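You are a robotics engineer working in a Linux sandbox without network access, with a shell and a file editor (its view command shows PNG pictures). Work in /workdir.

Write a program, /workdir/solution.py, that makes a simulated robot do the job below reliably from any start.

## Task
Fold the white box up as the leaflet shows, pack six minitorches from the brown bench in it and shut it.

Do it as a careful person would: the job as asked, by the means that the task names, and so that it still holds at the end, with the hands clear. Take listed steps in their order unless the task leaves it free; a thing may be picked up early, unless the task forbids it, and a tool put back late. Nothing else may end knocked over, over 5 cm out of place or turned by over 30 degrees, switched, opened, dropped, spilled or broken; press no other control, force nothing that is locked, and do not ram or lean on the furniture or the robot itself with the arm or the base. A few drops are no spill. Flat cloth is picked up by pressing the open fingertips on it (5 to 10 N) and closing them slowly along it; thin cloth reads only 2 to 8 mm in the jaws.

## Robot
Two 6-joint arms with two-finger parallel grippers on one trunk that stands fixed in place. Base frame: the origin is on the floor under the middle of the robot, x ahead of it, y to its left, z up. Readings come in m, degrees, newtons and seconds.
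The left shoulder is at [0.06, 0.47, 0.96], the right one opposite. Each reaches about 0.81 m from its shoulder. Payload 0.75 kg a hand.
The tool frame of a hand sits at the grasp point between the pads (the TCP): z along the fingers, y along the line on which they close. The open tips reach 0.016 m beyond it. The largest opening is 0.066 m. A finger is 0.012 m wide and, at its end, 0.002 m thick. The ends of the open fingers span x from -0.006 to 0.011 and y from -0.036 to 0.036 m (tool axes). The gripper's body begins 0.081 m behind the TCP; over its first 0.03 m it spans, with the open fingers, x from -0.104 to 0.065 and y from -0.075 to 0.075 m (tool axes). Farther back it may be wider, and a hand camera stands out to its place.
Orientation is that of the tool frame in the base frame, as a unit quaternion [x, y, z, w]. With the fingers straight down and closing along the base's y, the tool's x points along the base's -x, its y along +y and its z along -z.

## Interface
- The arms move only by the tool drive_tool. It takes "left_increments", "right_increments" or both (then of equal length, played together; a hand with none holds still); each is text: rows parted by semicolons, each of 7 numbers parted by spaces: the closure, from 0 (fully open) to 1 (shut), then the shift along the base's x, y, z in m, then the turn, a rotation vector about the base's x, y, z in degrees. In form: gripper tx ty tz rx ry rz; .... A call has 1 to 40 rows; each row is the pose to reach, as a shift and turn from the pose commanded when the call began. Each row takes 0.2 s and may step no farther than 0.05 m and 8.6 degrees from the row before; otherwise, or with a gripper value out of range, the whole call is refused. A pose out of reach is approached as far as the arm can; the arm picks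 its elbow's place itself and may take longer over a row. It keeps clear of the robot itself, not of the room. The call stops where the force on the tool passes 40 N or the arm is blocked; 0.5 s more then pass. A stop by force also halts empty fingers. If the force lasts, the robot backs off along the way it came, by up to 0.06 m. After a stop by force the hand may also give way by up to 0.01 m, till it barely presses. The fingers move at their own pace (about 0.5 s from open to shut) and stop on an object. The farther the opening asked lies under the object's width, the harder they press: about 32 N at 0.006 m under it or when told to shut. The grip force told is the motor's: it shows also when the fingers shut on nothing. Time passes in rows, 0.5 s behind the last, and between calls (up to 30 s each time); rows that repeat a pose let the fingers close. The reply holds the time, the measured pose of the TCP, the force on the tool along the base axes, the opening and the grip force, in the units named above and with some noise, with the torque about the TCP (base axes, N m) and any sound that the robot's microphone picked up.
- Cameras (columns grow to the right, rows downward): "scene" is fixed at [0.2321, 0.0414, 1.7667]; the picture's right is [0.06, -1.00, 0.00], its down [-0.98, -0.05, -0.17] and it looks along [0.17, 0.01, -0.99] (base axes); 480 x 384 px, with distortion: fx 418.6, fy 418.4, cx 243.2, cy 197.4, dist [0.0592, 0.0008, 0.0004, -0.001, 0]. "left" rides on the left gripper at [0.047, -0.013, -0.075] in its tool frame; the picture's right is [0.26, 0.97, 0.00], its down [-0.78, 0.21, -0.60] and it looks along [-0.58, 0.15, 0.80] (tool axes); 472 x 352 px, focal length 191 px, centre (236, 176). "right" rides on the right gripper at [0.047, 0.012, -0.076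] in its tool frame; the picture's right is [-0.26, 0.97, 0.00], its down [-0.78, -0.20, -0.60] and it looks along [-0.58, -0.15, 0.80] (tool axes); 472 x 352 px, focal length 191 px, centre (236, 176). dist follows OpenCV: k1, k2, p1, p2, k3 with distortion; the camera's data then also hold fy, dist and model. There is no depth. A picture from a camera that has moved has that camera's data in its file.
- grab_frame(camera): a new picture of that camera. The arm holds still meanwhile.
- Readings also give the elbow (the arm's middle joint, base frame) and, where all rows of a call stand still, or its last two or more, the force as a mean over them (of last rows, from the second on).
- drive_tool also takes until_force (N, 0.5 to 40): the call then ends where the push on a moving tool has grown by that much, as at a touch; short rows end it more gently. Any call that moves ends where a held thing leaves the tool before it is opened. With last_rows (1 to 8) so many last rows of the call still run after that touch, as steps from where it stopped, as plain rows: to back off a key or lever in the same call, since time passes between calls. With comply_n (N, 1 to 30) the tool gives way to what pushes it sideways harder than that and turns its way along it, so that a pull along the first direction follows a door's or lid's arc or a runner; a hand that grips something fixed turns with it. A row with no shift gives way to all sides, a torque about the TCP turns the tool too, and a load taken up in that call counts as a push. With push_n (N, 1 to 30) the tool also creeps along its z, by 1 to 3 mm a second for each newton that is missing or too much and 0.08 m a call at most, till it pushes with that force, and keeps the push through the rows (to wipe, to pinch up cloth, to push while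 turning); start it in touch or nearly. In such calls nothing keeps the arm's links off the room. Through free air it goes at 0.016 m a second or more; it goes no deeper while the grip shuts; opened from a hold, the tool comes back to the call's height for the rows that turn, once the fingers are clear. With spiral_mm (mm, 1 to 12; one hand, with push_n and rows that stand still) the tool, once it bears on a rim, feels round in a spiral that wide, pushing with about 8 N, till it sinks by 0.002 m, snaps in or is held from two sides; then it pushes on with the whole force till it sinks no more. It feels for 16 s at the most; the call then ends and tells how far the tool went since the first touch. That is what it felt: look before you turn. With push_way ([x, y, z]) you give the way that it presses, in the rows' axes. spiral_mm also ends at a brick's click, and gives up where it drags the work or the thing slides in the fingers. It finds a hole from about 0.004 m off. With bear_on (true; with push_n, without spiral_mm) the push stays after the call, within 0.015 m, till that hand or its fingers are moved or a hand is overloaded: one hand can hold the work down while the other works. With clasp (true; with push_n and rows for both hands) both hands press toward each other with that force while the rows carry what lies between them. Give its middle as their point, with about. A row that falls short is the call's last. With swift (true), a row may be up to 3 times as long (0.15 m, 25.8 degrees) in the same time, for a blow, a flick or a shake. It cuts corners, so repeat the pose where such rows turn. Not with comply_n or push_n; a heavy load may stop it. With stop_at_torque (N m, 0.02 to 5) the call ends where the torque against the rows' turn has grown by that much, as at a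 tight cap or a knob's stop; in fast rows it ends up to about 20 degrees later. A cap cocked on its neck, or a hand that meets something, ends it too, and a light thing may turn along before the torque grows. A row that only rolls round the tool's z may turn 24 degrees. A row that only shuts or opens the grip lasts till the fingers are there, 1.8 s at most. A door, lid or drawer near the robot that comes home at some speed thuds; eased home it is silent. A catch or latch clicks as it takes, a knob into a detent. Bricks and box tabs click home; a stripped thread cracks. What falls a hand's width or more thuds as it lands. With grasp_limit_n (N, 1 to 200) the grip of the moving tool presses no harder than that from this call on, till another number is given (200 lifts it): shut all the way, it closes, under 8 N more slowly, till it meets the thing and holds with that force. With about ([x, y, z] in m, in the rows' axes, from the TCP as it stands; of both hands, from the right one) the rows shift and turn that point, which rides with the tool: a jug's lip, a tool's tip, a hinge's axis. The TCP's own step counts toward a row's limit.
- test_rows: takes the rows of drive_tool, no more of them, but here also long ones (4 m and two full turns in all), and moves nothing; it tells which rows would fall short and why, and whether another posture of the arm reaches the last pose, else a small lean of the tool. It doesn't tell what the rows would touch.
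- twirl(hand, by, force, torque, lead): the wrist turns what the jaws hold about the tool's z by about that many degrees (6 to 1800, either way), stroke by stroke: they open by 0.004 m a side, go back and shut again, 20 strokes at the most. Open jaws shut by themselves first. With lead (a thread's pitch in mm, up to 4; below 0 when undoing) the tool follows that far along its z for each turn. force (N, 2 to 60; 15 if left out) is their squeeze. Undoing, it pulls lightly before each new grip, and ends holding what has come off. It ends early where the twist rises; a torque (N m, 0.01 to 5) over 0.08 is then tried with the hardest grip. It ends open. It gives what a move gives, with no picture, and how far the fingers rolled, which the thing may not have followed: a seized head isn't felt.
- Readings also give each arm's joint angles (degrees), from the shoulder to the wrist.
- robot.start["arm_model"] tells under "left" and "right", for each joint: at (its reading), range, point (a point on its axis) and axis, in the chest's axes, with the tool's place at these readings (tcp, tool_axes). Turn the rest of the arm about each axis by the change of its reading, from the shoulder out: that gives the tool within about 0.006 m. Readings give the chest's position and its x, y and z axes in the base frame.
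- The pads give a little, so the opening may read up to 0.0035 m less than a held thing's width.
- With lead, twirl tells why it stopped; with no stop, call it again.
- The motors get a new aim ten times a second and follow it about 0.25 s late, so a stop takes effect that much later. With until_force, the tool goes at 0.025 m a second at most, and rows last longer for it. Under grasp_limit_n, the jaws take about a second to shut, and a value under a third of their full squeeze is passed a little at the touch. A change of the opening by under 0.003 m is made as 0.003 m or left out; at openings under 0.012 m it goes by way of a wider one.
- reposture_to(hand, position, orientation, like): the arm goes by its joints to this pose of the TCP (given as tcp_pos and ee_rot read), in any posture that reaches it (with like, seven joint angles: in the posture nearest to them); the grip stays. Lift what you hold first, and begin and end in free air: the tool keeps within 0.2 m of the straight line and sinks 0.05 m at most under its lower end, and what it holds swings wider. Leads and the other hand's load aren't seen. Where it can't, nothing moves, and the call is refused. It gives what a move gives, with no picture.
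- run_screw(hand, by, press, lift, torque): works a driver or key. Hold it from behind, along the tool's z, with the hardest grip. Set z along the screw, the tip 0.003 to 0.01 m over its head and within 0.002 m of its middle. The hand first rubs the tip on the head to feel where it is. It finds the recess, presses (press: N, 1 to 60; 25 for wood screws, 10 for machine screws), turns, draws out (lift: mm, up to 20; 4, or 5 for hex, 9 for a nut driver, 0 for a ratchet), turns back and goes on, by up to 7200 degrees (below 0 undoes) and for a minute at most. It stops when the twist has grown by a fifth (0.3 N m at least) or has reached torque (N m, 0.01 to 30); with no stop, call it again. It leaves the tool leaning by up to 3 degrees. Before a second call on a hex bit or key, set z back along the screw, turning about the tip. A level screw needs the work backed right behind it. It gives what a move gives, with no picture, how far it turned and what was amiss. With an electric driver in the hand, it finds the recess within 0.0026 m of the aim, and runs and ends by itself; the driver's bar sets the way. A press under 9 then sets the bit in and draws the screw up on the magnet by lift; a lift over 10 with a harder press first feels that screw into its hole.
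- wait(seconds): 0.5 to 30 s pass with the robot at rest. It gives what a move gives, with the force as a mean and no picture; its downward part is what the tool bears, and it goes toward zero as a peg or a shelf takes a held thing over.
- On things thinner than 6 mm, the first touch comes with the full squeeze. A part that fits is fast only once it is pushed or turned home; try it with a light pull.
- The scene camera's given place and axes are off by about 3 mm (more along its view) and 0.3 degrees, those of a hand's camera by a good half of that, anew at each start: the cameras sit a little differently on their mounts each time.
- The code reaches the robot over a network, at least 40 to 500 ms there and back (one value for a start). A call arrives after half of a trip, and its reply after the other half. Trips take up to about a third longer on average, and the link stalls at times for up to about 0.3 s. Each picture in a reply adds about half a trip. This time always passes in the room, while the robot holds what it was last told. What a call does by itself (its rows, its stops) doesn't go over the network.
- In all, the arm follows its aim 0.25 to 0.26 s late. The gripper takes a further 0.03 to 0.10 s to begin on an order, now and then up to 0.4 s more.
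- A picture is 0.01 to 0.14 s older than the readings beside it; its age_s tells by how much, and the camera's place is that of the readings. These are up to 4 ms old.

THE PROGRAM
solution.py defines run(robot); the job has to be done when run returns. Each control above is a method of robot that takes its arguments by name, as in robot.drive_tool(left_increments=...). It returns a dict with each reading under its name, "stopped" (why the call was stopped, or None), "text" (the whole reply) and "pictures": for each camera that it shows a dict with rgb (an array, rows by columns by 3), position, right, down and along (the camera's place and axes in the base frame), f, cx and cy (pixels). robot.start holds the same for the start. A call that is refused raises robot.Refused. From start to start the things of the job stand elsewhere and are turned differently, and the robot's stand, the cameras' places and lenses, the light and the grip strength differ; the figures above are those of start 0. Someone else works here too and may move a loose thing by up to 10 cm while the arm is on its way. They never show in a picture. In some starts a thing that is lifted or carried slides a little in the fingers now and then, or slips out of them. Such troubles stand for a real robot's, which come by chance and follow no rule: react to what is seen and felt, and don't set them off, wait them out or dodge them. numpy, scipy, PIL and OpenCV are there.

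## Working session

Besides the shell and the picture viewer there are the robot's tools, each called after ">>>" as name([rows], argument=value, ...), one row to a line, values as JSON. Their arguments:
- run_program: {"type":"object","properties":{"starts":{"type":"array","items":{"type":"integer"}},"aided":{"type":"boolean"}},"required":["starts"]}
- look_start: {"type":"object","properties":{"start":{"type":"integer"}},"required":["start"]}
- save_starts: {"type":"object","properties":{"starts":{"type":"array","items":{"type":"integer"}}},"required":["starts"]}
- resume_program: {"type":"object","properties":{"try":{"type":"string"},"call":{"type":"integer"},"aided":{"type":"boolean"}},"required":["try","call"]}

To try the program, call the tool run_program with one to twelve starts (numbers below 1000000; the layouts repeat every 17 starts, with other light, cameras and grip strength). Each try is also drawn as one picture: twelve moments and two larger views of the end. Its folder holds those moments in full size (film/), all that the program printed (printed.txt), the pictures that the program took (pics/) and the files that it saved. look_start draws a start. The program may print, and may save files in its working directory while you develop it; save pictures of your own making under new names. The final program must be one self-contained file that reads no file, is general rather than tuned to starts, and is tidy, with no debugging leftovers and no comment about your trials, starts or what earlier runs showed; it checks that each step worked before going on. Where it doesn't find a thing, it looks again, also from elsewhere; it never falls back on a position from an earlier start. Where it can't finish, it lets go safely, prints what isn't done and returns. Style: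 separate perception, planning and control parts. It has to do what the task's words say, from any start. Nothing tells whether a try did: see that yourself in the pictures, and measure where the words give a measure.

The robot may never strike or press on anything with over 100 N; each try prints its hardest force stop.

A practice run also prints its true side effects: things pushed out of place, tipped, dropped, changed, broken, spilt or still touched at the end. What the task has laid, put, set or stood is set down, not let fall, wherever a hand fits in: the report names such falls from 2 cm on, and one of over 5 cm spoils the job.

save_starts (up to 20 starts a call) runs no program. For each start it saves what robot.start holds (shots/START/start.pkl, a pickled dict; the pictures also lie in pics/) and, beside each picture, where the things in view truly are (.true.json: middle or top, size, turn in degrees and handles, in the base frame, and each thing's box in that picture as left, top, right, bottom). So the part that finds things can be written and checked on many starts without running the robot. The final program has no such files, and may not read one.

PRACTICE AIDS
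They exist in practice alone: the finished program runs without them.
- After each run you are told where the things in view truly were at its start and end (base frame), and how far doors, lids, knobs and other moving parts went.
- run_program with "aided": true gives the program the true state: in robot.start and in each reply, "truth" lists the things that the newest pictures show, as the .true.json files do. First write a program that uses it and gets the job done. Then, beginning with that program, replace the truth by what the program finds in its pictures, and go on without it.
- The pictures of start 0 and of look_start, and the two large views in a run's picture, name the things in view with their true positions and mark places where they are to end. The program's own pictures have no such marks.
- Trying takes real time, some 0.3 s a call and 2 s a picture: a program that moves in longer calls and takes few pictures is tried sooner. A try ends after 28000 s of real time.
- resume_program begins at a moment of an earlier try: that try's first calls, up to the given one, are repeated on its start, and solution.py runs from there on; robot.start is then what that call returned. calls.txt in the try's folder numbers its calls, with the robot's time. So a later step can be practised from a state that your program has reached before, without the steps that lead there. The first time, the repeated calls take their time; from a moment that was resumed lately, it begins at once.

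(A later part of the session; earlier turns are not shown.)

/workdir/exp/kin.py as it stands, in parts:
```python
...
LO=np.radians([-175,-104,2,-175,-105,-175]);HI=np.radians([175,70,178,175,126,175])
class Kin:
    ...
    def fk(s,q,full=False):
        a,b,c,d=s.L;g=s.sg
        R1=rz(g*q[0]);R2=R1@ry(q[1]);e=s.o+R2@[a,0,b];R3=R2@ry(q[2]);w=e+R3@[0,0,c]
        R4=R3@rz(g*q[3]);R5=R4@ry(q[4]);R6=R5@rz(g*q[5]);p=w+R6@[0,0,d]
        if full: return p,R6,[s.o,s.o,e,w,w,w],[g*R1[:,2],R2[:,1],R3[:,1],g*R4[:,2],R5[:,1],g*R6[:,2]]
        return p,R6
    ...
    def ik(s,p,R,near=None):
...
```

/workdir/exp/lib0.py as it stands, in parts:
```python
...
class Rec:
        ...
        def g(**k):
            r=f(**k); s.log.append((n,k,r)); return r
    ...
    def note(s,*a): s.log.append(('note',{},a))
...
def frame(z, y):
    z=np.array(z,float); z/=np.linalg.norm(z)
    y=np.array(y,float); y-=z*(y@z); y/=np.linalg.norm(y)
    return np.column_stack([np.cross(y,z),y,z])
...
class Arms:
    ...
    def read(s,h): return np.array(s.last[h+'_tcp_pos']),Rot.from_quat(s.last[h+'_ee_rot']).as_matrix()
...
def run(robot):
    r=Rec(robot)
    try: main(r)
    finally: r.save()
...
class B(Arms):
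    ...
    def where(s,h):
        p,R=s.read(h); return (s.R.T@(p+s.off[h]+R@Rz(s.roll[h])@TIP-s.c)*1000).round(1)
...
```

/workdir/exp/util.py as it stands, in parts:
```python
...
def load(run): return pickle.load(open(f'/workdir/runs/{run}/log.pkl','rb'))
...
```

View /workdir/v/a.png

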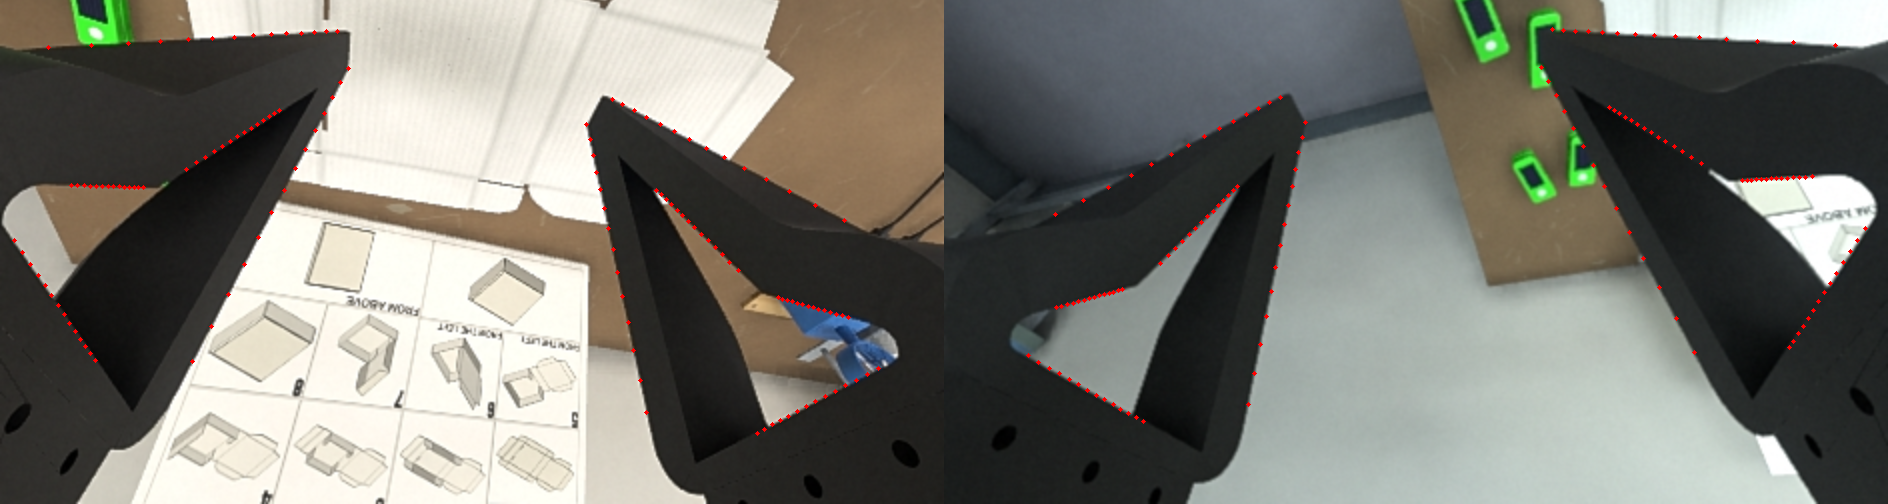

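```bash
cd /workdir; cat > exp/e4.py <<'EOF'
def main(robot):
    A=Arms(robot); H=('left','right'); K={h:Kin(h) for h in H}
    b=[t for t in robot.start['truth'] if t['name']=='white box'][0]; c=np.array(b['centre'])
    rng=np.random.default_rng(int(c[1]*1000)); q={}
    home={}
    for h in H:
        sg=1 if h=='left' else -1
        p=np.array([0.28,0.5*sg,1.05]); R=frame([0,0,-1],[0,1,0])
        A.last=robot.reposture_to(hand=h,position=list(p),orientation=list(Rot.from_matrix(R).as_quat()))
        A.cmd[h]=(p,R); q[h]=K[h].ik(p,R); home[h]=q[h].copy()
    robot.grab_frame(camera='scene')
    def jm(h,q1):
        q0=q[h]; n=max(1,int(np.ceil(abs(q1-q0).max()/np.radians(3.5))))
        P=[K[h].fk(q0+(q1-q0)*k/n) for k in range(1,n+1)]+[K[h].fk(q1)]*2
        for i in range(0,len(P),40):
            p0,R0=A.cmd[h]
            rows=';'.join(' '.join('%.5f'%v for v in [0,*(p-p0),*np.degrees(Rot.from_matrix(R@R0.T).as_rotvec())]) for p,R in P[i:i+40])
            r=robot.drive_tool(**{h+'_increments':rows},swift=True); A.cmd[h]=P[i:i+40][-1]
            if r['stopped'] or 'reach' in r['text']: print(r['text'][-400:])
        robot.note(h,q1.copy(),q1-q0); q[h]=q1
    for h in H:
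        n=0
        while n<14:
            p=c+[rng.uniform(-.15,.12),rng.uniform(-.2,.25),rng.uniform(.09,.14)]
            a=rng.uniform(0,6.28); t=np.radians(rng.uniform(0,50)); z=[np.sin(t)*np.cos(a),np.sin(t)*np.sin(a),-np.cos(t)]
            a=rng.uniform(0,6.28); R=frame(z,[np.cos(a),np.sin(a),0]); q1=K[h].ik(p,R)
            if q1 is None or (q1<LO+.1).any() or (q1>HI-.1).any() or q1[4]<.35 or abs(q1[3])>1.6 or abs(q1[5]-q[h][5])>2.5: continue
            w=p-R[:,2]*.2
            if w[0]>.55 or w[0]<.25 or p[0]>.56: continue
            if min(K[h].fk(q[h]+(q1-q[h])*k/10)[0][2] for k in range(10))<.82: continue
            n+=1; d=-np.sign(q1-q[h])*np.radians(1.8)
            jm(h,q1); robot.grab_frame(camera=h); jm(h,q1+d); robot.grab_frame(camera=h)
        p,R=K[h].fk(q[h]); jm(h,home[h])
EOF
cat exp/kin.py exp/lib0.py exp/e4.py > solution.py
```

```text
(no output)
```

>>> run_program(starts=[0,1], aided=true)

```text
start 0: the program ran to its end; ended at 238 s after 121 calls; force stops 0; side effects: none; picture: runs/007_start0/film.png
truly, at the start (base frame, m): white box middle [0.453, 0.084, 0.741], turned 4.0 degrees; minitorch middle [0.413, -0.22, 0.749], turned 10.0 degrees; white box inside top [0.453, 0.086, 0.743], turned 4.0 degrees; minitorch middle [0.619, -0.194, 0.749], turned 16.0 degrees; minitorch middle [0.356, -0.164, 0.749], turned -7.0 degrees; minitorch middle [0.314, -0.24, 0.749], turned 4.0 degrees; minitorch middle [0.605, -0.136, 0.749], turned -3.0 degrees; minitorch middle [0.457, -0.165, 0.749], turned -4.0 degrees; white box left side middle [0.328, 0.075, 0.741], turned to 0.0 degrees (shut 90.0, open 0.0); white box left back ear middle [0.32, 0.184, 0.741], turned to 0.0 degrees (shut 90.0, open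 0.0); white box left front ear middle [0.336, -0.038, 0.741], turned to -0.0 degrees (shut 90.0, open 0.0); white box back wall middle [0.445, 0.194, 0.741], turned to -0.0 degrees (shut 90.0, open 0.0); white box front wall middle [0.462, -0.026, 0.741], turned to -0.0 degrees (shut 90.0, open 0.0); white box left lid wing middle [0.321, 0.294, 0.741], turned to 0.0 degrees (shut 90.0, open 0.0); white box wall top middle [0.464, -0.054, 0.741], turned to -0.0 degrees (shut 90.0, open 0.0); white box inner wall middle [0.466, -0.081, 0.741], turned to -0.0 degrees (shut 90.0, open 0.0)
truly, at the end (base frame, m): white box middle [0.453, 0.084, 0.741], turned 4.0 degrees; minitorch middle [0.413, -0.22, 0.749], turned 10.0 degrees; white box inside top [0.453, 0.086, 0.743], turned 4.0 degrees; minitorch middle [0.619, -0.194, 0.749], turned 16.0 degrees; minitorch middle [0.356, -0.164, 0.749], turned -7.0 degrees; minitorch middle [0.314, -0.24, 0.749], turned 4.0 degrees; minitorch middle [0.605, -0.136, 0.749], turned -3.0 degrees; minitorch middle [0.457, -0.165, 0.749], turned -4.0 degrees; white box lid flap middle [0.429, 0.4, 0.741], turned to 0.0 degrees (shut 90.0, open 0.0); white box left lid wing middle [0.321, 0.294, 0.741], turned to 0.0 degrees (shut 90.0, open 0.0); white box lid middle [0.437, 0.3, 0.741], turned to 0.0 degrees (shut 90.0, open 0.0); black plug middle [0.492, 0.68, 0.746], turned -90.0 degrees; white box left back ear middle [0.32, 0.184, 0.741], turned to 0.0 degrees (shut 90.0, open 0.0)
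truly, parts that move: white box left side turns from 90 (shut) to 0 (open) degrees: 0 at the start, 0 to 0 on the way, 0 at the end; white box left back ear turns from 90 (shut) to 0 (open) degrees: 0 at the start, 0 to 0 on the way, 0 at the end; white box left front ear turns from 90 (shut) to 0 (open) degrees: -0 at the start, -0 to -0 on the way, -0 at the end; white box back wall turns from 90 (shut) to 0 (open) degrees: -0 at the start, -0 to -0 on the way, -0 at the end; white box front wall turns from 90 (shut) to 0 (open) degrees: -0 at the start, -0 to -0 on the way, -0 at the end; white box left lid wing turns from 90 (shut) to 0 (open) degrees: 0 at the start, 0 to 0 on the way, 0 at the end; white box wall top turns from 90 (shut) to 0 (open) degrees: -0 at the start, -0 to -0 on the way, -0 at the end; white box inner wall turns from 90 (shut) to 0 (open) degrees: -0 at the start, -0 to -0 on the way, -0 at the end

start 1: the program ran to its end; ended at 235 s after 122 calls; force stops 0; side effects: none; picture: runs/007_start1/film.png
truly, at the start (base frame, m): white box middle [0.425, 0.078, 0.741], turned -12.0 degrees; minitorch middle [0.328, -0.228, 0.749], turned 5.0 degrees; white box inside top [0.426, 0.08, 0.743], turned -12.0 degrees; minitorch middle [0.326, -0.166, 0.749], turned 0.0 degrees; minitorch middle [0.461, -0.165, 0.749], turned -4.0 degrees; minitorch middle [0.57, -0.227, 0.749], turned 2.0 degrees; minitorch middle [0.554, -0.138, 0.749], turned 1.0 degrees; minitorch middle [0.464, -0.225, 0.749], turned 1.0 degrees; white box inner wall middle [0.39, -0.083, 0.741], turned to -0.0 degrees (shut 90.0, open 0.0); white box wall top middle [0.396, -0.057, 0.741], turned to -0.0 degrees (shut 90.0, open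 0.0); white box left front ear middle [0.279, -0.005, 0.741], turned to -0.0 degrees (shut 90.0, open 0.0); white box left side middle [0.303, 0.105, 0.741], turned to 0.0 degrees (shut 90.0, open 0.0); white box right front ear middle [0.524, -0.059, 0.741], turned to -0.0 degrees (shut 90.0, open 0.0); white box front wall middle [0.402, -0.03, 0.741], turned to -0.0 degrees (shut 90.0, open 0.0); white box left back ear middle [0.326, 0.213, 0.741], turned to 0.0 degrees (shut 90.0, open 0.0); white box back wall middle [0.449, 0.186, 0.741], turned to -0.0 degrees (shut 90.0, open 0.0)
truly, at the end (base frame, m): white box middle [0.425, 0.078, 0.741], turned -12.0 degrees; minitorch middle [0.328, -0.228, 0.749], turned 5.0 degrees; white box inside top [0.426, 0.08, 0.743], turned -12.0 degrees; minitorch middle [0.326, -0.166, 0.749], turned 0.0 degrees; minitorch middle [0.461, -0.165, 0.749], turned -4.0 degrees; minitorch middle [0.57, -0.227, 0.749], turned 2.0 degrees; minitorch middle [0.554, -0.138, 0.749], turned 1.0 degrees; minitorch middle [0.464, -0.225, 0.749], turned 1.0 degrees; white box left lid wing middle [0.36, 0.317, 0.741], turned to 0.0 degrees (shut 90.0, open 0.0); white box lid flap middle [0.494, 0.388, 0.741], turned to 0.0 degrees (shut 90.0, open 0.0); white box lid middle [0.472, 0.289, 0.741], turned to 0.0 degrees (shut 90.0, open 0.0); white box left back ear middle [0.326, 0.213, 0.741], turned to 0.0 degrees (shut 90.0, open 0.0)
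truly, parts that move: white box inner wall turns from 90 (shut) to 0 (open) degrees: -0 at the start, -0 to -0 on the way, -0 at the end; white box wall top turns from 90 (shut) to 0 (open) degrees: -0 at the start, -0 to -0 on the way, -0 at the end; white box left front ear turns from 90 (shut) to 0 (open) degrees: -0 at the start, -0 to -0 on the way, -0 at the end; white box left side turns from 90 (shut) to 0 (open) degrees: 0 at the start, 0 to 0 on the way, 0 at the end; white box right front ear turns from 90 (shut) to 0 (open) degrees: -0 at the start, -0 to -0 on the way, -0 at the end; white box front wall turns from 90 (shut) to 0 (open) degrees: -0 at the start, -0 to -0 on the way, -0 at the end; white box left back ear turns from 90 (shut) to 0 (open) degrees: 0 at the start, 0 to 0 on the way, 0 at the end; white box back wall turns from 90 (shut) to 0 (open) degrees: -0 at the start, -0 to -0 on the way, -0 at the end
```

```bash
cd /workdir; mkdir -p src; cat > src/a_geom.py <<'EOF'
import cv2
import numpy as np
from scipy.ndimage import map_coordinates
from scipy.spatial import ConvexHull
from scipy.spatial.transform import Rotation

MM = 0.001
HANDS = ("left", "right")
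UP = np.array([0.0, 0.0, 1.0])


class Trouble(Exception):
    """A step that could not be brought about."""


# ======================================================================================
# Geometry (poses are 4 x 4 matrices, in metres)
# ======================================================================================

def unit(v):
    v = np.asarray(v, float)
    return v / np.linalg.norm(v)


def cross(a, b):
    return np.array([a[1] * b[2] - a[2] * b[1], a[2] * b[0] - a[0] * b[2], a[0] * b[1] - a[1] * b[0]])


def spin(rotvec):
    return cv2.Rodrigues(np.asarray(rotvec, float))[0]


def turn(axis, degrees):
    return spin(unit(axis) * np.radians(degrees))


def rotvec(R):
    return Rotation.from_matrix(R).as_rotvec()


def pose(p=(0, 0, 0), R=None):
    T = np.eye(4)
    T[:3, 3] = p
    if R is not None:
        T[:3, :3] = R
    return T


def inverse(T):
    return pose(-T[:3, :3].T @ T[:3, 3], T[:3, :3].T)


def carry(T, points):
    return np.asarray(points, float) @ T[:3, :3].T + T[:3, 3]


def nudge(six):
    """The pose of a small shift (first three) and turn (last three)."""
    return pose(six[:3], spin(six[3:]))


def blend(A, B, share):
    R = spin(rotvec(B[:3, :3] @ A[:3, :3].T) * share) @ A[:3, :3]
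    return pose(A[:3, 3] + share * (B[:3, 3] - A[:3, 3]), R)


def axes(z, y):
    """Tool axes from the way the fingers point and, roughly, the line they close on."""
    z = unit(z)
    y = unit(np.asarray(y, float) - z * np.dot(y, z))
    return np.column_stack([cross(y, z), y, z])


def wrap(radians):
    return (radians + np.pi) % (2 * np.pi) - np.pi


class Solid:
    """A convex body, kept as its corners and the planes that bound it."""

    def __init__(self, corners):
        self.corners = np.asarray(corners, float)
        self.planes = np.unique(ConvexHull(self.corners).equations.round(7), axis=0)

    def hit(self, origin, rays):
        """How far each ray goes till it enters; infinite where it passes by."""
        slope = rays @ self.planes[:, :3].T
        slope[np.abs(slope) < 1e-9] = 1e-9
        reach = -(self.planes[:, :3] @ origin + self.planes[:, 3]) / slope
        enter = np.where(slope < 0, reach, -np.inf).max(1)
        leave = np.where(slope > 0, reach, np.inf).min(1)
        return np.where((enter < leave) & (leave > 0), enter, np.inf)

    def distance(self, points):
        """A lower bound of the distance to each point; below zero inside."""
        return (points @ self.planes[:, :3].T + self.planes[:, 3]).max(-1)


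# ======================================================================================
# Model of the arms
# ======================================================================================

JOINT_LOW = np.radians([-175, -104, 2, -175, -105, -175])
JOINT_HIGH = np.radians([175, 70, 178, 175, 126, 175])


def _about_y(a):
    c, s = np.cos(a), np.sin(a)
    return np.array([[c, 0, s], [0, 1, 0], [-s, 0, c]])


def _about_z(a):
    c, s = np.cos(a), np.sin(a)
    return np.array([[c, -s, 0], [s, c, 0], [0, 0, 1]])


class Chain:
    """Kinematics of one arm: shoulder, elbow and a spherical wrist."""

    UPPER = np.array([0.0598, 0.0, 0.3])
    FORE, HAND = 0.2996, 0.1997

    def __init__(self, side, start):
        self.sign = -1.0 if side == "left" else 1.0
        self.shoulder = np.array(start["arm_model"][side]["point"][1]) + np.array(start["chest position"])

    def links(self, q):
        """The tool's pose, the elbow, the wrist and the six joint axes."""
        upper = _about_z(self.sign * q[0]) @ _about_y(q[1])
        fore = upper @ _about_y(q[2])
        pitch = fore @ _about_z(self.sign * q[3]) @ _about_y(q[4])
        elbow = self.shoulder + upper @ self.UPPER
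        wrist = elbow + fore[:, 2] * self.FORE
        tool = pose(wrist + pitch[:, 2] * self.HAND, pitch @ _about_z(self.sign * q[5]))
        lines = np.array([self.sign * UP, upper[:, 1], upper[:, 1], self.sign * fore[:, 2], pitch[:, 1],
                          self.sign * pitch[:, 2]])
        return tool, elbow, wrist, lines

    def tool(self, q):
        return self.links(q)[0]

    def jacobian(self, q):
        tool, elbow, wrist, lines = self.links(q)
        pivots = np.array([self.shoulder, self.shoulder, elbow, wrist, wrist, wrist])
        return np.vstack([np.cross(lines, tool[:3, 3] - pivots).T, lines.T])

    def levers(self, q):
        """For each joint, the lever arms of weights at the elbow, the wrist and the tool."""
        tool, elbow, wrist, lines = self.links(q)
        pivots = np.array([self.shoulder, self.shoulder, elbow, wrist, wrist, wrist])
        out = np.array([-np.cross(lines, p - pivots)[:, 2] for p in (elbow, wrist, tool[:3, 3])]).T
        out[2:, 0] = 0
        return out

    def joints(self, T):
        """Joint angles for a pose, with the elbow up and the wrist bent down; None if too far."""
        w = T[:3, 3] - T[:3, 2] * self.HAND - self.shoulder
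        span, upper, offset = np.linalg.norm(w), np.linalg.norm(self.UPPER), np.arctan2(self.UPPER[0], self.UPPER[2])
        if not 0.08 < span < upper + self.FORE - 1e-4:
            return None
        swing = np.arctan2(w[1], w[0])
        lift = np.arctan2(np.hypot(w[0], w[1]), w[2]) - offset
        lift -= np.arccos((upper ** 2 + span ** 2 - self.FORE ** 2) / (2 * upper * span))
        bend = np.pi + offset - np.arccos((upper ** 2 + self.FORE ** 2 - span ** 2) / (2 * upper * self.FORE))
        M = (_about_z(swing) @ _about_y(lift + bend)).T @ T[:3, :3]
        return np.array([self.sign * swing, lift, bend, self.sign * np.arctan2(M[1, 2], M[0, 2]),
                         np.arccos(np.clip(M[2, 2], -1, 1)), self.sign * np.arctan2(M[2, 1], -M[2, 0])])


def read_pose(reply, side):
    return pose(reply[side + "_tcp_pos"], Rotation.from_quat(reply[side + "_ee_rot"]).as_matrix())


OPEN_GAP = 0.066
FINGER = np.array([(x, y, z) for z, xs, ys in ((15.5, (-1, 10), (0, 2.2)), (-40, (-15, 23), (4, 20)),
                                               (-58, (-19, 33), (5, 23)), (-81, (-12, 26), (5, 23)))
                   for x in xs for y in ys]) * MM


def finger_corners(gap, sign):
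    return (FINGER + [0, gap / 2, 0]) * [1, sign, 1]


# ======================================================================================
# Model of the box (its frame: the middle of the floor at bench level, x across the floor's
# long side and away from the robot, y toward the lid)
# ======================================================================================

CARD = 2.7 * MM


class Panel:
    def __init__(self, parent, hinge, outward, outline):
        self.parent = parent
        self.hinge = np.array([hinge[0] * MM, hinge[1] * MM, CARD / 2])
        self.outward = np.array([*outward, 0.0])
        self.axis = cross(self.outward, UP)
        self.outline = np.array(outline) * MM
        self.solid = Solid([(*p, z) for p in self.outline for z in (0, CARD)])
        points, along = [], []
        for a, b in zip(self.outline, np.roll(self.outline, -1, 0)):
            count = int(np.linalg.norm(b - a) / (4.5 * MM))
            for k in range(count if count > 1 else 0):
                for z in (0, CARD):
                    points.append([*(a + (b - a) * (k + 0.75) / (count + 0.5)), z])
                    along.append([*unit(b - a), 0])
        self.rim, self.rim_along = np.array(points), np.array(along)

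    def fold(self, degrees):
        R = turn(self.axis, degrees)
        return pose(self.hinge - R @ self.hinge, R)


def _panels():
    def across(*half):
        return list(half) + [(-x, y) for x, y in half[::-1]]

    panels = {
        "floor": Panel(None, (0, 0), (0, 1), across((101.5, -86.5), (101.5, 86.5))),
        "front": Panel("floor", (0, -86.5), (0, -1), across((102.5, -134.7), (102.5, -86.5))),
        "ridge": Panel("front", (0, -134.7), (0, -1), across((99, -141.4), (99, -134.7))),
        "inner": Panel("ridge", (0, -141.4), (0, -1), across((96, -189), (99, -141.4))),
        "back": Panel("floor", (0, 86.5), (0, 1), across((101.5, 86.5), (101.5, 134.7))),
        "lid": Panel("back", (0, 134.7), (0, 1), across((97.5, 134.7), (97.5, 298))),
        "flap": Panel("lid", (0, 298), (0, 1), across((92, 298), (80, 336))),
    }
    for name, s in (("near", -1), ("far", 1)):
        def sided(*outline):
            return [(s * x, y) for x, y in outline]

        panels[name + " side"] = Panel("floor", (s * 101.5, 0), (s, 0),
                                       sided((101.5, -83), (149.6, -83), (149.6, 83), (101.5, 83)))
        panels[name + " front ear"] = Panel(name + " side", (0, -83), (0, -1),
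                                            sided((104, -83), (148, -83), (148, -124), (138, -144), (104, -144)))
        panels[name + " back ear"] = Panel(name + " side", (0, 83), (0, 1),
                                           sided((104, 83), (147, 83), (147, 119), (138, 137.5), (104, 137.5)))
        panels[name + " wing"] = Panel("lid", (s * 97.3, 0), (s, 0),
                                       sided((97.3, 290.5), (137, 275), (137, 182), (127.5, 163), (114, 147),
                                             (97.3, 138.5)))
    return panels


PANELS = _panels()
CREASES = [name for name in PANELS if name != "floor"]
SLOTS = [np.array([(s * 38, -81, 1.35), (s * 74, -81, 1.35)]) * MM for s in (-1, 1)]


def unfold(angles, base=np.eye(4)):
    """Where each panel of the flat blank is carried by the given crease angles (degrees)."""
    frames = {"floor": base}
    for name in CREASES:
        frames[name] = frames[PANELS[name].parent] @ PANELS[name].fold(angles.get(name, 0.0))
    return frames
EOF
cat > src/b_see.py <<'EOF'


# ======================================================================================
# Perception
# ======================================================================================

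def _mount(sign):
    R = np.array([[0.2564 * sign, -0.7755, -0.5769], [0.9666, 0.2057 * sign, 0.153 * sign], [0.0, -0.5968, 0.8023]])
    return pose([0.047, -0.0125 * sign, -0.0752], Rotation.from_matrix(R).as_matrix())


MOUNT = {"left": _mount(1), "right": _mount(-1)}


class View:
    """A picture, with its camera's lens and the place that came with it."""

    def __init__(self, name, data):
        self.name = name
        self.rgb = np.asarray(data["rgb"], np.float32)
        R = np.column_stack([data["right"], data["down"], data["along"]])
        self.told = pose(data["position"], Rotation.from_matrix(R).as_matrix())
        self.focal = np.array([data["f"], data.get("fy", data["f"])])
        self.centre = np.array([data["cx"], data["cy"]])
        self.dist = np.asarray(data.get("dist", np.zeros(5)), float)

    def _distort(self, xy):
        k1, k2, p1, p2, k3 = self.dist
        x, y = xy[..., 0], xy[..., 1]
        r = x * x + y * y
        s = 1 + r * (k1 + r * (k2 + r * k3))
        return np.stack([x * s + 2 * p1 * x * y + p2 * (r + 2 * x * x),
                         y * s + p1 * (r + 2 * y * y) + 2 * p2 * x * y], -1)

    def pixels(self, camera, points):
        local = carry(inverse(camera), points)
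        xy = local[..., :2] / np.maximum(local[..., 2:], 1e-3)
        return (self._distort(np.clip(xy, -3, 3)) if self.dist.any() else xy) * self.focal + self.centre

    def rays(self, camera, pixels):
        seen = (pixels - self.centre) / self.focal
        xy = seen.copy()
        for _ in range(4 if self.dist.any() else 0):
            xy += seen - self._distort(xy)
        return np.concatenate([xy, np.ones_like(xy[..., :1])], -1) @ camera[:3, :3].T

    def holds(self, pixels, margin=3):
        return ((pixels > margin) & (pixels < np.array(self.rgb.shape[1::-1]) - margin)).all(-1)

    def colours(self, pixels):
        at = [pixels[..., 1] - 0.5, pixels[..., 0] - 0.5]
        return np.stack([map_coordinates(self.rgb[..., c], at, order=1, cval=np.nan) for c in range(3)], -1)

    def steps(self, pixels, normals, radius, level, allowed):
        """Along each normal, the offset of the best fall of a level; NaN where there is none.

        allowed(inner, outer) rates the colours on the two sides of a fall.
        """
        offsets = np.arange(-radius - 2.5, radius + 2.6, 0.5)
        colours = self.colours(pixels[:, None] + normals[:, None] * offsets[:, None])
        values = level(colours)
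        fall = (values[:, 3:-7] - values[:, 7:-3]) * allowed(colours[:, :-10], colours[:, 10:])
        fall = np.nan_to_num(fall) * (1 - 0.4 * (offsets[5:-5] / radius) ** 2)
        best = fall.argmax(1)
        rows = np.arange(len(best))
        profile = values[rows[:, None], best[:, None] + np.arange(11)]
        drop = profile[:, :1] - profile[:, -1:]
        share = np.clip((profile - profile[:, -1:]) / np.where(np.abs(drop) < 1, 1, drop), -0.2, 1.2)
        found = offsets[best] + 0.5 * (share.sum(1) - 0.5)
        good = (fall[rows, best] > 14) & (best > 0) & (best < fall.shape[1] - 1)
        return np.where(good, found, np.nan)


def robust_fit(misfit, x, information, centre, scale, sigma, rounds=4):
    """Gauss-Newton steps on misfits with outliers, under a Gaussian prior; gives x and what the data told."""
    for _ in range(rounds):
        r = misfit(x)
        J = np.column_stack([(misfit(x + 1e-5 * e) - r) / 1e-5 for e in np.eye(len(x))])
        weight = 1 / (1 + (r / scale) ** 2) / sigma ** 2
        told = J.T @ (J * weight[:, None])
        x = x - np.linalg.solve(told + information, J.T @ (weight * r) + information @ (x - centre))
    return x, told


FINGER_EDGES = np.array([[[2.9, 30.4, 13.0], [-20.2, 36.6, -52.0], [8, 36, -20]],
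                         [[9.4, 32.9, 13.0], [20.4, 52.9, -38.0], [8, 36, -20]],
                         [[8.0, 37.8, -57.0], [18.5, 38.0, -56.8], [15, 38, -65]],
                         [[7.6, 34.0, -20.0], [11.4, 36.8, -42.0], [18, 36, -30]],
                         [[13.4, 36.8, -46.5], [19.0, 37.6, -52.5], [25, 36, -45]]]) * MM


def find_mount(view):
    """How a hand's camera truly sits on the tool, from the edges of the open fingers in its picture."""
    shares = np.linspace(0.05, 0.95, 14)[:, None]
    edges = np.concatenate([FINGER_EDGES, FINGER_EDGES * [1, -1, 1]])
    points = np.concatenate([a + shares * (b - a) for a, b, _ in edges])
    information = np.diag(1 / np.array([1.5 * MM] * 3 + [0.0025] * 3) ** 2)
    x = np.zeros(6)
    for radius in (14, 8, 4, 3):
        camera = MOUNT[view.name] @ nudge(x)
        a, b, solid = np.moveaxis(view.pixels(camera, edges), 1, 0)
        normals = (b - a)[:, ::-1] * [1, -1] / np.linalg.norm(b - a, axis=1)[:, None]
        normals = np.repeat(normals * np.sign((normals * (solid - a)).sum(1))[:, None], len(shares), 0)
        pixels = view.pixels(camera, points)
        found = view.steps(pixels, normals, radius, lambda c: c.max(-1),
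                           lambda inner, outer: (outer.max(-1) < 70) & (inner.max(-1) > outer.max(-1) + 30))
        good = np.isfinite(found)
        seen = pixels[good] + normals[good] * found[good, None]
        x, _ = robust_fit(
            lambda x: ((view.pixels(MOUNT[view.name] @ nudge(x), points[good]) - seen) * normals[good]).sum(1),
            x, information, np.zeros(6), radius / 6, 1.0)
    return MOUNT[view.name] @ nudge(x)


def first_hits(bodies, origin, rays):
    """For each ray, the index of the first of the placed solids that it meets (-1: none), and how far off."""
    depths = []
    for solid, frame in bodies:
        depths.append(solid.hit(carry(inverse(frame), origin), rays @ frame[:3, :3]))
    depths = np.array(depths)
    nearest = depths.min(0)
    return np.where(np.isfinite(nearest), depths.argmin(0), -1), nearest


def box_outline(view, camera, frames, screens):
    """Points on the box's rims that show against the background.

    Gives their panels' indices, their places on the flat blank, their pixels and the outward normals there.
    """
    names = list(PANELS)
    owner = np.concatenate([np.full(len(PANELS[n].rim), k) for k, n in enumerate(names)])
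    flat = np.concatenate([PANELS[n].rim for n in names])
    points = np.concatenate([carry(frames[n], PANELS[n].rim) for n in names])
    along = np.concatenate([PANELS[n].rim_along @ frames[n][:3, :3].T for n in names])
    pixels = view.pixels(camera, points)
    depth = carry(inverse(camera), points)[:, 2]
    tangents = view.pixels(camera, points + along * MM) - pixels
    length = np.linalg.norm(tangents, axis=1)
    keep = view.holds(pixels) & (depth > 0.02) & (length > 0.25 * view.focal[0] * MM / np.maximum(depth, 0.02))
    owner, flat, pixels, depth = owner[keep], flat[keep], pixels[keep], depth[keep]
    normals = tangents[keep, ::-1] * [1, -1] / length[keep, None]
    bodies = [(PANELS[n].solid, frames[n]) for n in names] + screens

    def meets(offset):
        return first_hits(bodies, camera[:3, 3], view.rays(camera, pixels + normals * offset))[0]

    normals = normals * np.where(meets(0.05) == owner, -1, 1)[:, None]
    keep = (meets(-0.05) == owner) & (meets(0.05) < 0) & (meets(1.5) < 0) & (meets(3) < 0)
    inner = meets(-2.5)
    keep &= (inner >= 0) & (inner < len(names))
    return owner[keep], flat[keep], pixels[keep], normals[keep]


def card_on_bench(inner, outer):
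    """Whether the first colours are those of card and the second those of the brown bench."""
    def warmth(c):
        return (c[..., 0] + 5) / (c[..., 2] + 5)

    return ((warmth(outer) > 1.16 * warmth(inner)) & (inner[..., 2] > 1.4 * outer[..., 2]) & (inner.min(-1) > 75)
            & (outer[..., 1] < 1.15 * outer[..., 0]) & (outer[..., 0] > 45))
EOF
cat > /tmp/t.py <<'EOF'
import sys,pickle,time
exec(open('/workdir/src/a_geom.py').read()+open('/workdir/src/b_see.py').read())
np.set_printoptions(precision=2,suppress=True,linewidth=200)
res=[]
for run,c,yaw in(('007_start0',[0.4533,0.084],4.4),('007_start1',[0.425,0.078],-12)):
    L=pickle.load(open(f'/workdir/runs/{run}/log.pkl','rb')); st=L[0][2]
    ch={h:Chain(h,st) for h in HANDS}; mount={h:find_mount(View(h,st['pictures'][h])) for h in HANDS}
    base=pose([*c,0.74],turn(UP,yaw)); fr=unfold({},base); F=np.array(list(fr.values()))
    for i,(n,k,r) in enumerate(L):
        if n=='note': h,qc,dq=r; qr=ch[h].joints(read_pose(L[i-1][2],h)); 
        if n=='grab_frame' and k['camera']!='scene':
            v=View(h,r['pictures'][h]); T=v.told@inverse(MOUNT[h]); x=np.zeros(6)
            info=np.diag(1/np.array([.006]*3+[.05]*3)**2)
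            for rad in(25,16,10,6,3,3):
                Tt=T@nudge(x)
                ow,fl,px,nr=box_outline(v,Tt@mount[h],fr,[(Solid(finger_corners(.066,s)),Tt) for s in(1,-1)])
                f=v.steps(px,nr,rad,lambda c:c[...,2],card_on_bench);g=np.isfinite(f)
                if g.sum()<10: told=np.zeros((6,6));break
                P=carry(base,fl[g]);seen=px[g]+nr[g]*f[g,None]
                mf=lambda x:((v.pixels(T@nudge(x)@mount[h],P)-seen)*nr[g]).sum(1)
                x,told=robust_fit(mf,x,info,np.zeros(6),rad/6,1.0)
            sd=np.sqrt(np.diag(np.linalg.inv(told+info)))
            res.append((run,h,qc,dq,qr,ch[h].joints(T),x,told,g.mean(),ch[h]))
            if run[-1]=='0' and len(res)<13: print(h,g.sum(),len(g),np.median(abs(mf(x))).round(2),x[:3]*1000,np.degrees(x[3:]),sd[:3]*1000)
pickle.dump([r[:-1] for r in res],open('/tmp/res.pkl','wb'))
EOF
time python3 /tmp/t.py
```

```text
left 126 131 0.14 [ 3.17 -0.38 -0.71] [ 0.48  0.61 -3.03] [0.9  0.84 1.51]
left 119 124 0.14 [ 4.   -1.03  2.02] [ 0.74 -0.15 -3.18] [1.03 0.88 1.9 ]
left 99 100 0.09 [-0.25  2.52 -0.75] [ 1.12  1.6  -3.3 ] [1.65 1.12 2.81]
left 108 109 0.12 [2.23 2.37 2.92] [ 0.28  0.47 -3.03] [0.85 0.94 1.84]
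left 196 200 0.17 [ 3.46 -4.85  1.14] [ 0.51 -0.66 -2.98] [0.2 0.7 0.3]
left 193 196 0.17 [ 3.65 -4.11  1.45] [ 0.6  -0.62 -2.97] [0.2  0.62 0.28]
left 108 109 0.15 [-2.77 -1.55 -0.58] [-0.38 -0.96 -2.89] [2.21 1.46 0.86]
left 107 109 0.15 [-3.15 -1.63 -0.65] [-0.45 -0.88 -2.96] [2.16 1.46 0.95]
left 115 116 0.15 [-0.55  1.48  1.4 ] [ 1.06  0.18 -2.8 ] [1.58 1.02 0.33]
left 109 110 0.14 [-0.52  1.66  1.81] [ 1.06  0.22 -2.83] [2.14 1.12 0.34]
left 63 65 0.16 [-1.09 -0.3   0.04] [ 0.72  0.07 -2.75] [2.25 3.06 2.39]
left 59 62 0.17 [-1.84  1.53  1.42] [ 1.09 -0.26 -2.03] [2.96 3.93 5.01]
real	0m13.345s
user	0m13.320s
sys	0m0.132s
```

```bash
cd /workdir; cat > /tmp/t2.py <<'EOF'
import sys,pickle,time
exec(open('/workdir/src/a_geom.py').read())
np.set_printoptions(precision=2,suppress=True,linewidth=200)
res=pickle.load(open('/tmp/res.pkl','rb')); st=pickle.load(open('/workdir/shots/0/start.pkl','rb'));ch={h:Chain(h,st) for h in HANDS}
print('servo')
for j in range(6):
    for sel in (None,):
        A=[];b=[]
        for run,h,qc,dq,qr,qp,x,told,gm in res:
            if abs(dq[j])<np.radians(1.5): continue
            lv=ch[h].levers(qp)[j]; s=np.sign(dq[j]); g=abs(lv@[1,1,1])
            A.append([1,*lv,s,s*g]); b.append(np.degrees(qc[j]-qp[j]))
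        A=np.array(A);b=np.array(b);w=np.linalg.solve(A.T@A+1e-4*np.eye(6),A.T@b);print(j,w,'res',np.std(A@w-b).round(3),len(b))
print('creep after call',np.degrees(np.std([r[5]-r[4] for r in res],0)))
print('true')
for run in('007_start0','007_start1'):
  for h in HANDS:
    D=[r for r in res if r[0]==run and r[1]==h and r[8]>.7]
    for name in('off','off+flex','off+flex+back','off+flex+back+len'):
        Hs=[]
        for _,_,qc,dq,qr,qp,x,told,gm in D:
            T=ch[h].tool(qp);J=ch[h].jacobian(qp);Rb=np.kron(np.eye(2),T[:3,:3].T);J=Rb@J;lv=ch[h].levers(qp)
            cols=[J*np.radians(1),Rb[:,[0,1,5]]*[.001,.001,.005]]
            if 'flex' in name: cols.append((J*(lv@[1,1,1]))[:,1:5]*np.radians(1))
            if 'back' in name: cols.append(J*np.sign(dq)*np.radians(1))
            if 'len' in name: cols.append(np.eye(6)*[.001,.001,.001,.005,.005,.005])
            Hs.append(np.hstack(cols))
        N=np.diag([.0007]*3+[.003]*3)**2
        W=[np.linalg.inv(np.linalg.inv(d[7]+1e-3*np.eye(6))+N) for d in D]
        n=Hs[0].shape[1];w=np.linalg.solve(sum(H.T@Wi@H for H,Wi in zip(Hs,W))+np.eye(n)/9,sum(H.T@Wi@d[6] for H,Wi,d in zip(Hs,W,D)))
        chi=np.mean([(d[6]-H@w)@Wi@(d[6]-H@w) for H,Wi,d in zip(Hs,W,D)])
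        print(run[-1],h,len(D),name,'chi %.2f'%chi,w)
EOF
python3 /tmp/t2.py
```

```text
servo
0 [0.07 0.   0.   0.   0.2  0.  ] res 0.144 106
1 [ 0.19  0.74 -2.19 -1.35  0.17  0.48] res 0.263 107
2 [-1.55  0.    3.91  0.7   0.3   0.2 ] res 0.514 110
3 [-0.    0.    0.   -2.23  0.1  -0.08] res 0.215 106
4 [ 0.01  0.    0.   -2.09  0.06  0.46] res 0.297 108
5 [ 0.09  0.    0.   -0.    0.3   0.  ] res 0.226 111
creep after call [0.06 0.13 0.24 0.1  0.15 0.11]
true
0 left 28 off chi 3.23 [-0.08  0.42 -0.56  0.02 -0.58  2.87 -5.62 -1.1   0.35]
0 left 28 off+flex chi 3.13 [-0.07  0.37 -0.58  0.02 -0.62  2.88 -5.57 -1.06  0.34  0.03  0.11 -0.82 -0.93]
0 left 28 off+flex+back chi 3.12 [-0.07  0.37 -0.58  0.02 -0.62  2.88 -5.56 -1.06  0.34  0.03  0.11 -0.82 -0.92  0.   -0.   -0.01  0.01  0.   -0.  ]
0 left 28 off+flex+back+len chi 1.63 [ 0.01 -0.15 -0.45 -0.11 -0.73  2.69 -5.18 -1.07  0.97  0.13  0.55  0.6   0.55  0.    0.   -0.01  0.01  0.01  0.   -0.1  -1.14  1.79 -0.25  0.33 -0.77]
0 right 26 off chi 2.68 [ 0.08  0.11  0.19 -0.45  0.11  1.98  0.75  0.01 -0.52]
0 right 26 off+flex chi 2.35 [ 0.09  0.19  0.1  -0.44  0.14  2.    0.81 -0.21 -0.56 -0.04 -0.    1.79  1.07]
0 right 26 off+flex+back chi 2.35 [ 0.09  0.19  0.1  -0.44  0.14  1.99  0.81 -0.22 -0.56 -0.04  0.    1.79  1.06  0.    0.    0.01  0.01 -0.01 -0.  ]
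0 right 26 off+flex+back+len chi 1.47 [ 0.1   0.29 -0.2  -0.44  0.29  1.79  1.27 -0.23 -0.84 -0.11  0.39  1.56  0.3   0.    0.    0.01  0.   -0.   -0.    0.46  0.91  0.08  0.37 -0.31  0.51]
1 left 28 off chi 2.85 [-0.6  -0.05 -0.07  0.77  1.09 -1.58 -0.26 -4.13 -2.74]
1 left 28 off+flex chi 2.12 [-0.64  0.63 -0.54  0.75  1.11 -1.54 -1.34 -3.75 -3.   -0.44  0.43 -0.29 -1.01]
1 left 28 off+flex+back chi 2.11 [-0.64  0.63 -0.54  0.75  1.11 -1.54 -1.34 -3.75 -3.   -0.44  0.43 -0.29 -1.01 -0.   -0.    0.    0.    0.   -0.02]
1 left 28 off+flex+back+len chi 1.23 [-0.61  0.47 -0.48  0.73  1.05 -1.46 -0.68 -4.   -2.62 -0.4   0.74  0.02 -0.45 -0.    0.    0.    0.    0.   -0.02  0.01 -1.   -0.07 -0.21  0.11  0.42]
1 right 27 off chi 2.68 [ 0.12  0.05  0.06  0.46  1.39 -0.76  6.01 -2.75  0.87]
1 right 27 off+flex chi 2.63 [ 0.13  0.11 -0.13  0.46  1.35 -0.78  6.24 -2.55  0.76 -0.08  0.5   0.05 -1.03]
1 right 27 off+flex+back chi 2.59 [ 0.11  0.12 -0.14  0.46  1.34 -0.79  6.13 -2.46  0.78 -0.09  0.54  0.07 -1.09  0.01 -0.    0.02  0.01 -0.    0.01]
1 right 27 off+flex+back+len chi 1.79 [ 0.09  0.11  0.13  0.44  1.43 -0.69  6.25 -1.99  0.91 -0.08  0.02 -0.06 -0.85  0.02  0.    0.02  0.   -0.    0.02  0.45  0.78  0.09  0.13 -0.39 -0.2 ]
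```

```bash
cd /workdir; cat > /tmp/t3.py <<'EOF'
import sys,pickle,time
exec(open('/workdir/src/a_geom.py').read()+open('/workdir/src/b_see.py').read())
np.set_printoptions(precision=2,suppress=True,linewidth=200)
for run in('007_start0','007_start1'):
    L=pickle.load(open(f'/workdir/runs/{run}/log.pkl','rb')); st=L[0][2]; M={h:[] for h in HANDS}
    for i,(n,k,r) in enumerate(L):
        if n=='grab_frame' and k['camera']!='scene':
            h=k['camera'];T=inverse(read_pose(L[i-2][2],h))@View(h,r['pictures'][h]).told
            M[h].append(np.r_[T[:3,3]*1000,np.degrees(rotvec(T[:3,:3]@MOUNT[h][:3,:3].T))])
    for h in HANDS: print(h,np.median(M[h],0),np.std(M[h],0),'start',(inverse(read_pose(st,h))@View(h,st['pictures'][h]).told)[:3,3]*1000,'found',find_mount(View(h,st['pictures'][h]))[:3,3]*1000)
res=pickle.load(open('/tmp/res.pkl','rb'))
for r in res[:20]: print(np.degrees(r[2][1:3]).round(),np.degrees(r[3]).round(),np.degrees(r[2]-r[4]),np.degrees(r[2]-r[5]))
EOF
python3 /tmp/t3.py
```

```text
left [ 46.77 -12.5  -74.99  -0.01   0.01   0.01] [0.8  0.77 0.29 0.05 0.06 0.05] start [ 46.   -12.78 -74.83] found [ 46.21 -12.09 -74.76]
right [ 47.05  12.31 -75.57  -0.01   0.03  -0.03] [0.3  0.31 0.23 0.05 0.05 0.06] start [ 47.01  12.18 -75.6 ] found [ 46.58  11.42 -76.02]
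left [ 46.74 -12.37 -75.03   0.03   0.01  -0.06] [0.75 0.82 0.41 0.09 0.1  0.06] start [ 46.98 -11.53 -74.75] found [ 45.38 -11.9  -75.15]
right [ 47.05  12.44 -75.56   0.04  -0.05  -0.11] [0.23 0.21 0.17 0.07 0.08 0.06] start [ 46.99  12.82 -75.5 ] found [ 46.73  10.84 -75.32]
[58. 38.] [ 55.  84. -79.   2. -15. 103.] [-0.   -0.94 -0.3   0.08 -0.46  0.05] [ 0.1  -1.29  0.35 -0.07 -0.75  0.18]
[56. 40.] [-2. -2.  2. -2.  2. -2.] [-0.12 -2.5   0.24 -0.02 -0.16 -0.47] [-0.07 -2.96  1.13 -0.02 -0.6  -0.38]
[43. 67.] [  2. -13.  27.  13. -16.  55.] [ 0.28 -2.12 -0.4   0.29  0.27  0.15] [ 0.38 -2.34 -0.02  0.28  0.08  0.19]
[44. 65.] [-2.  2. -2. -2.  2. -2.] [-0.1  -0.8  -0.96 -0.28  0.38 -0.  ] [ 0.02 -1.05 -0.52 -0.37  0.14  0.15]
[ 22. 100.] [  9. -23.  35.  -9. -20. -92.] [ 0.35 -1.96 -0.04 -0.2   0.12 -0.09] [ 0.5  -2.09  0.07 -0.4   0.09  0.26]
[23. 98.] [-2.  2. -2.  2.  2.  2.] [-0.22 -0.77 -0.75 -0.01  0.24  0.48] [-0.03 -0.92 -0.52 -0.26  0.13  0.85]
[39. 76.] [  7.  16. -22. -43.   9. -92.] [ 0.27 -0.73 -0.61 -0.29 -0.39 -0.29] [ 0.42 -0.78 -0.56 -0.3  -0.22 -0.1 ]
[38. 78.] [-2. -2.  2.  2. -2.  2.] [-0.09 -2.19  0.13 -0.25  0.01  0.62] [ 0.01 -2.28  0.2  -0.28  0.01  0.65]
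[ 13. 124.] [-28. -25.  46. 107. -21. 110.] [-0.38 -1.54 -0.2  -0.87  0.25  0.81] [-0.27 -1.72  0.03 -0.66  0.11  0.59]
[ 15. 122.] [ 2.  2. -2. -2.  2. -2.] [ 0.3  -0.53 -0.79 -0.14 -0.13  0.08] [ 0.38 -0.67 -0.58  0.   -0.15 -0.07]
[30. 93.] [-13.  15. -29. -48.  29. -77.] [-0.22 -0.72 -0.75 -0.06  0.31 -0.16] [-0.16 -0.99 -0.35 -0.    0.06 -0.24]
[28. 95.] [ 2. -2.  2.  2. -2.  2.] [ 0.21 -1.88 -0.2   0.23  0.26  0.32] [ 0.31 -2.08  0.04  0.13  0.13  0.53]
[28. 85.] [  9.   0. -10. -22.  10. 103.] [ 0.13 -1.7  -0.68  0.08  0.06 -0.05] [ 0.22 -1.91 -0.36 -0.01 -0.06  0.14]
[26. 87.] [-2. -2.  2.  2. -2. -2.] [-0.19 -1.89 -0.09  0.12 -0.04 -0.22] [-0.12 -2.18  0.34  0.07 -0.28 -0.07]
[ 12. 114.] [ 11. -14.  27.   6. -19. -36.] [ 0.38 -1.43 -0.01  0.17 -0.21 -0.31] [ 0.47 -1.65  0.17  0.11 -0.19 -0.18]
[ 14. 112.] [-2.  2. -2. -2.  2.  2.] [-0.05 -0.54 -0.49  0.3  -0.19  0.16] [ 0.08 -0.75 -0.24  0.12 -0.28  0.43]
[37. 72.] [-13.  24. -40.  -1.  16. -65.] [-0.24 -0.59 -0.99  0.01  0.18 -0.38] [-0.16 -0.79 -0.73 -0.07  0.13 -0.19]
[36. 74.] [ 2. -2.  2.  2. -2.  2.] [ 0.21 -2.04  0.13  0.18 -0.26  0.48] [ 0.25 -2.23  0.41  0.12 -0.34  0.51]
[38. 73.] [18.  2. -0. 20. -3. 20.] [-0.12 -0.81 -0.37  0.4   0.01  0.35] [-0.02 -0.98 -0.17  0.21 -0.18  0.37]
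[36. 75.] [-2. -2.  2. -2.  2. -2.] [-0.24 -2.25 -0.04  0.04  0.11 -0.36] [-0.14 -2.45  0.28  0.06 -0.06 -0.27]
```

```bash
cd /workdir; cat >> src/a_geom.py <<'EOF'
EOF
python3 - <<'EOF'
s=open('/workdir/src/a_geom.py').read()
s=s.replace('''OPEN_GAP = 0.066
''','''def read_joints(chain, reply, side):
    """The joint angles of a reply, sharpened by the finer reading of the tool's pose."""
    q = np.radians(np.delete(reply[side + "_joint angles"], 2))
    tool, read = chain.tool(q), read_pose(reply, side)
    weight = 1 / np.array([0.1 * MM] * 3 + [0.0007] * 3)
    misfit = np.r_[read[:3, 3] - tool[:3, 3], rotvec(read[:3, :3] @ tool[:3, :3].T)] * weight
    J = chain.jacobian(q) * weight[:, None]
    return q + np.linalg.solve(J.T @ J + np.eye(6) / 0.0005 ** 2, J.T @ misfit)


OPEN_GAP = 0.066
''')
open('/workdir/src/a_geom.py','w').write(s)
s=open('/tmp/t.py').read()
s=s.replace("qr=ch[h].joints(read_pose(L[i-1][2],h));","qr=read_joints(ch[h],L[i-1][2],h);").replace("T=v.told@inverse(MOUNT[h]);","T=ch[h].tool(qr);").replace("ch[h].joints(T),x","qr,x").replace("len(res)<13","0")
open('/tmp/t.py','w').write(s)
s=open('/tmp/t2.py').read().replace("'off','off+flex','off+flex+back','off+flex+back+len'","'off','off+flex','off+flex+len'").replace("if abs(dq[j])<np.radians(1.5)","if abs(dq[j])<np.radians(1.5) or qp[2]<.5")
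open('/tmp/t2.py','w').write(s)
EOF
python3 /tmp/t.py; python3 /tmp/t2.py
```

```text
servo
0 [0.01 0.   0.   0.   0.2  0.  ] res 0.121 105
1 [ 0.04  0.22 -1.69 -1.18  0.16  0.48] res 0.179 107
2 [-0.47  0.   -0.09  0.16  0.2   0.41] res 0.3 109
3 [-0.02  0.    0.   -2.19  0.1   0.07] res 0.204 106
4 [ 0.06  0.    0.   -1.79  0.06  0.3 ] res 0.206 108
5 [ 0.05  0.    0.   -0.    0.31 -0.  ] res 0.215 110
creep after call [0. 0. 0. 0. 0. 0.]
true
0 left 28 off chi 3.45 [-0.09  0.44 -0.53  0.05 -0.6   2.92 -4.39 -1.31  0.15]
0 left 28 off+flex chi 3.35 [-0.09  0.48 -0.64  0.05 -0.63  2.93 -4.47 -1.27  0.13 -0.04  0.22 -0.88 -0.87]
0 left 28 off+flex+len chi 1.73 [-0.02  0.05 -0.55 -0.08 -0.73  2.77 -4.18 -1.24  0.56  0.04  0.66  0.51  0.7   0.04 -1.17  1.59 -0.14  0.29 -0.79]
0 right 26 off chi 2.92 [ 0.    0.05  0.24 -0.41  0.13  1.99  0.69  0.38 -0.13]
0 right 26 off+flex chi 2.62 [ 0.02  0.11  0.2  -0.41  0.16  2.01  0.79  0.2  -0.14 -0.03 -0.03  1.8   0.88]
0 right 26 off+flex+len chi 1.53 [ 0.05  0.26 -0.08 -0.42  0.33  1.82  1.43  0.07 -0.49 -0.08  0.21  1.22  0.    0.63  0.94 -0.27  0.35 -0.3   0.52]
1 left 28 off chi 2.83 [-0.58 -0.02 -0.08  0.67  1.04 -1.66 -0.   -3.   -1.82]
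1 left 28 off+flex chi 2.01 [-0.62  0.7  -0.53  0.63  1.08 -1.62 -1.26 -2.56 -2.05 -0.45  0.3  -0.38 -0.71]
1 left 28 off+flex+len chi 1.19 [-0.61  0.48 -0.47  0.62  1.02 -1.57 -0.61 -2.95 -1.63 -0.39  0.67  0.01 -0.08  0.15 -0.98  0.14 -0.28  0.11  0.45]
1 right 28 off chi 2.80 [ 0.21  0.07 -0.06  0.42  1.44 -0.87  6.7  -3.15  0.39]
1 right 28 off+flex chi 2.75 [ 0.21  0.27 -0.4   0.41  1.44 -0.9   6.67 -3.21  0.27 -0.15  0.59  0.6  -0.4 ]
1 right 28 off+flex+len chi 1.66 [ 0.17  0.34 -0.    0.38  1.52 -0.82  6.79 -2.49  0.28 -0.17 -0.15  0.38 -0.24  0.66  0.81 -0.27  0.12 -0.69 -0.24]
```

```bash
cd /workdir; cat > /tmp/t3.py <<'EOF'
import sys,pickle,time
exec(open('/workdir/src/a_geom.py').read()+open('/workdir/src/b_see.py').read())
np.set_printoptions(precision=2,suppress=True,linewidth=200)
L=pickle.load(open(f'/workdir/runs/004_start0/log.pkl','rb')); st=L[0][2]
m=find_mount(View('right',st['pictures']['right']))
ims=[]
S=[(L[i-1][2]['right_finger_gap'],View('right',r['pictures']['right'])) for i,(n,k,r) in enumerate(L) if n=='grab_frame' and k['camera']=='right'][-3:]
for gap,v in S:
    o=[]
    for sg in(1,-1):
        for e in FINGER_EDGES[:2]:
            e=(e+[0,gap/2-.033,0])*[1,sg,1];P=e[0]+np.linspace(.03,.3,10)[:,None]*(e[1]-e[0]);px=v.pixels(m,P);a,b,s=v.pixels(m,e);n=unit((b-a)[::-1]*[1,-1]);n*=np.sign(n@(s-a))
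            f=v.steps(px,np.tile(n,(10,1)),6,lambda c:c.max(-1),lambda i,o:o.max(-1)<70)
            dy=((v.pixels(m,P+[0,sg*.001,0])-px)@n)
            o.append(np.nanmedian(f/dy))
    print(gap,np.array(o))
    im=cv2.resize((255*(v.rgb[100:200,120:340]/255)**.5).astype(np.uint8),None,fx=5,fy=5,interpolation=cv2.INTER_CUBIC)
    for sg in(1,-1):
        for u in v.pixels(m,finger_corners(gap,sg)[:4]): cv2.circle(im,tuple(((u-[120,100])*5).astype(int)),3,(255,0,0),-1)
    ims.append(im[:400])
cv2.imwrite('v/a.png',np.vstack(ims)[...,::-1])
EOF
python3 /tmp/t3.py 2>/dev/null
```

```text
0.033 [1.19 0.64 1.   8.15]
0.0 [ nan 0.25  nan 0.75]
0.0658 [ 0.01 -0.2  -0.24  0.24]
```

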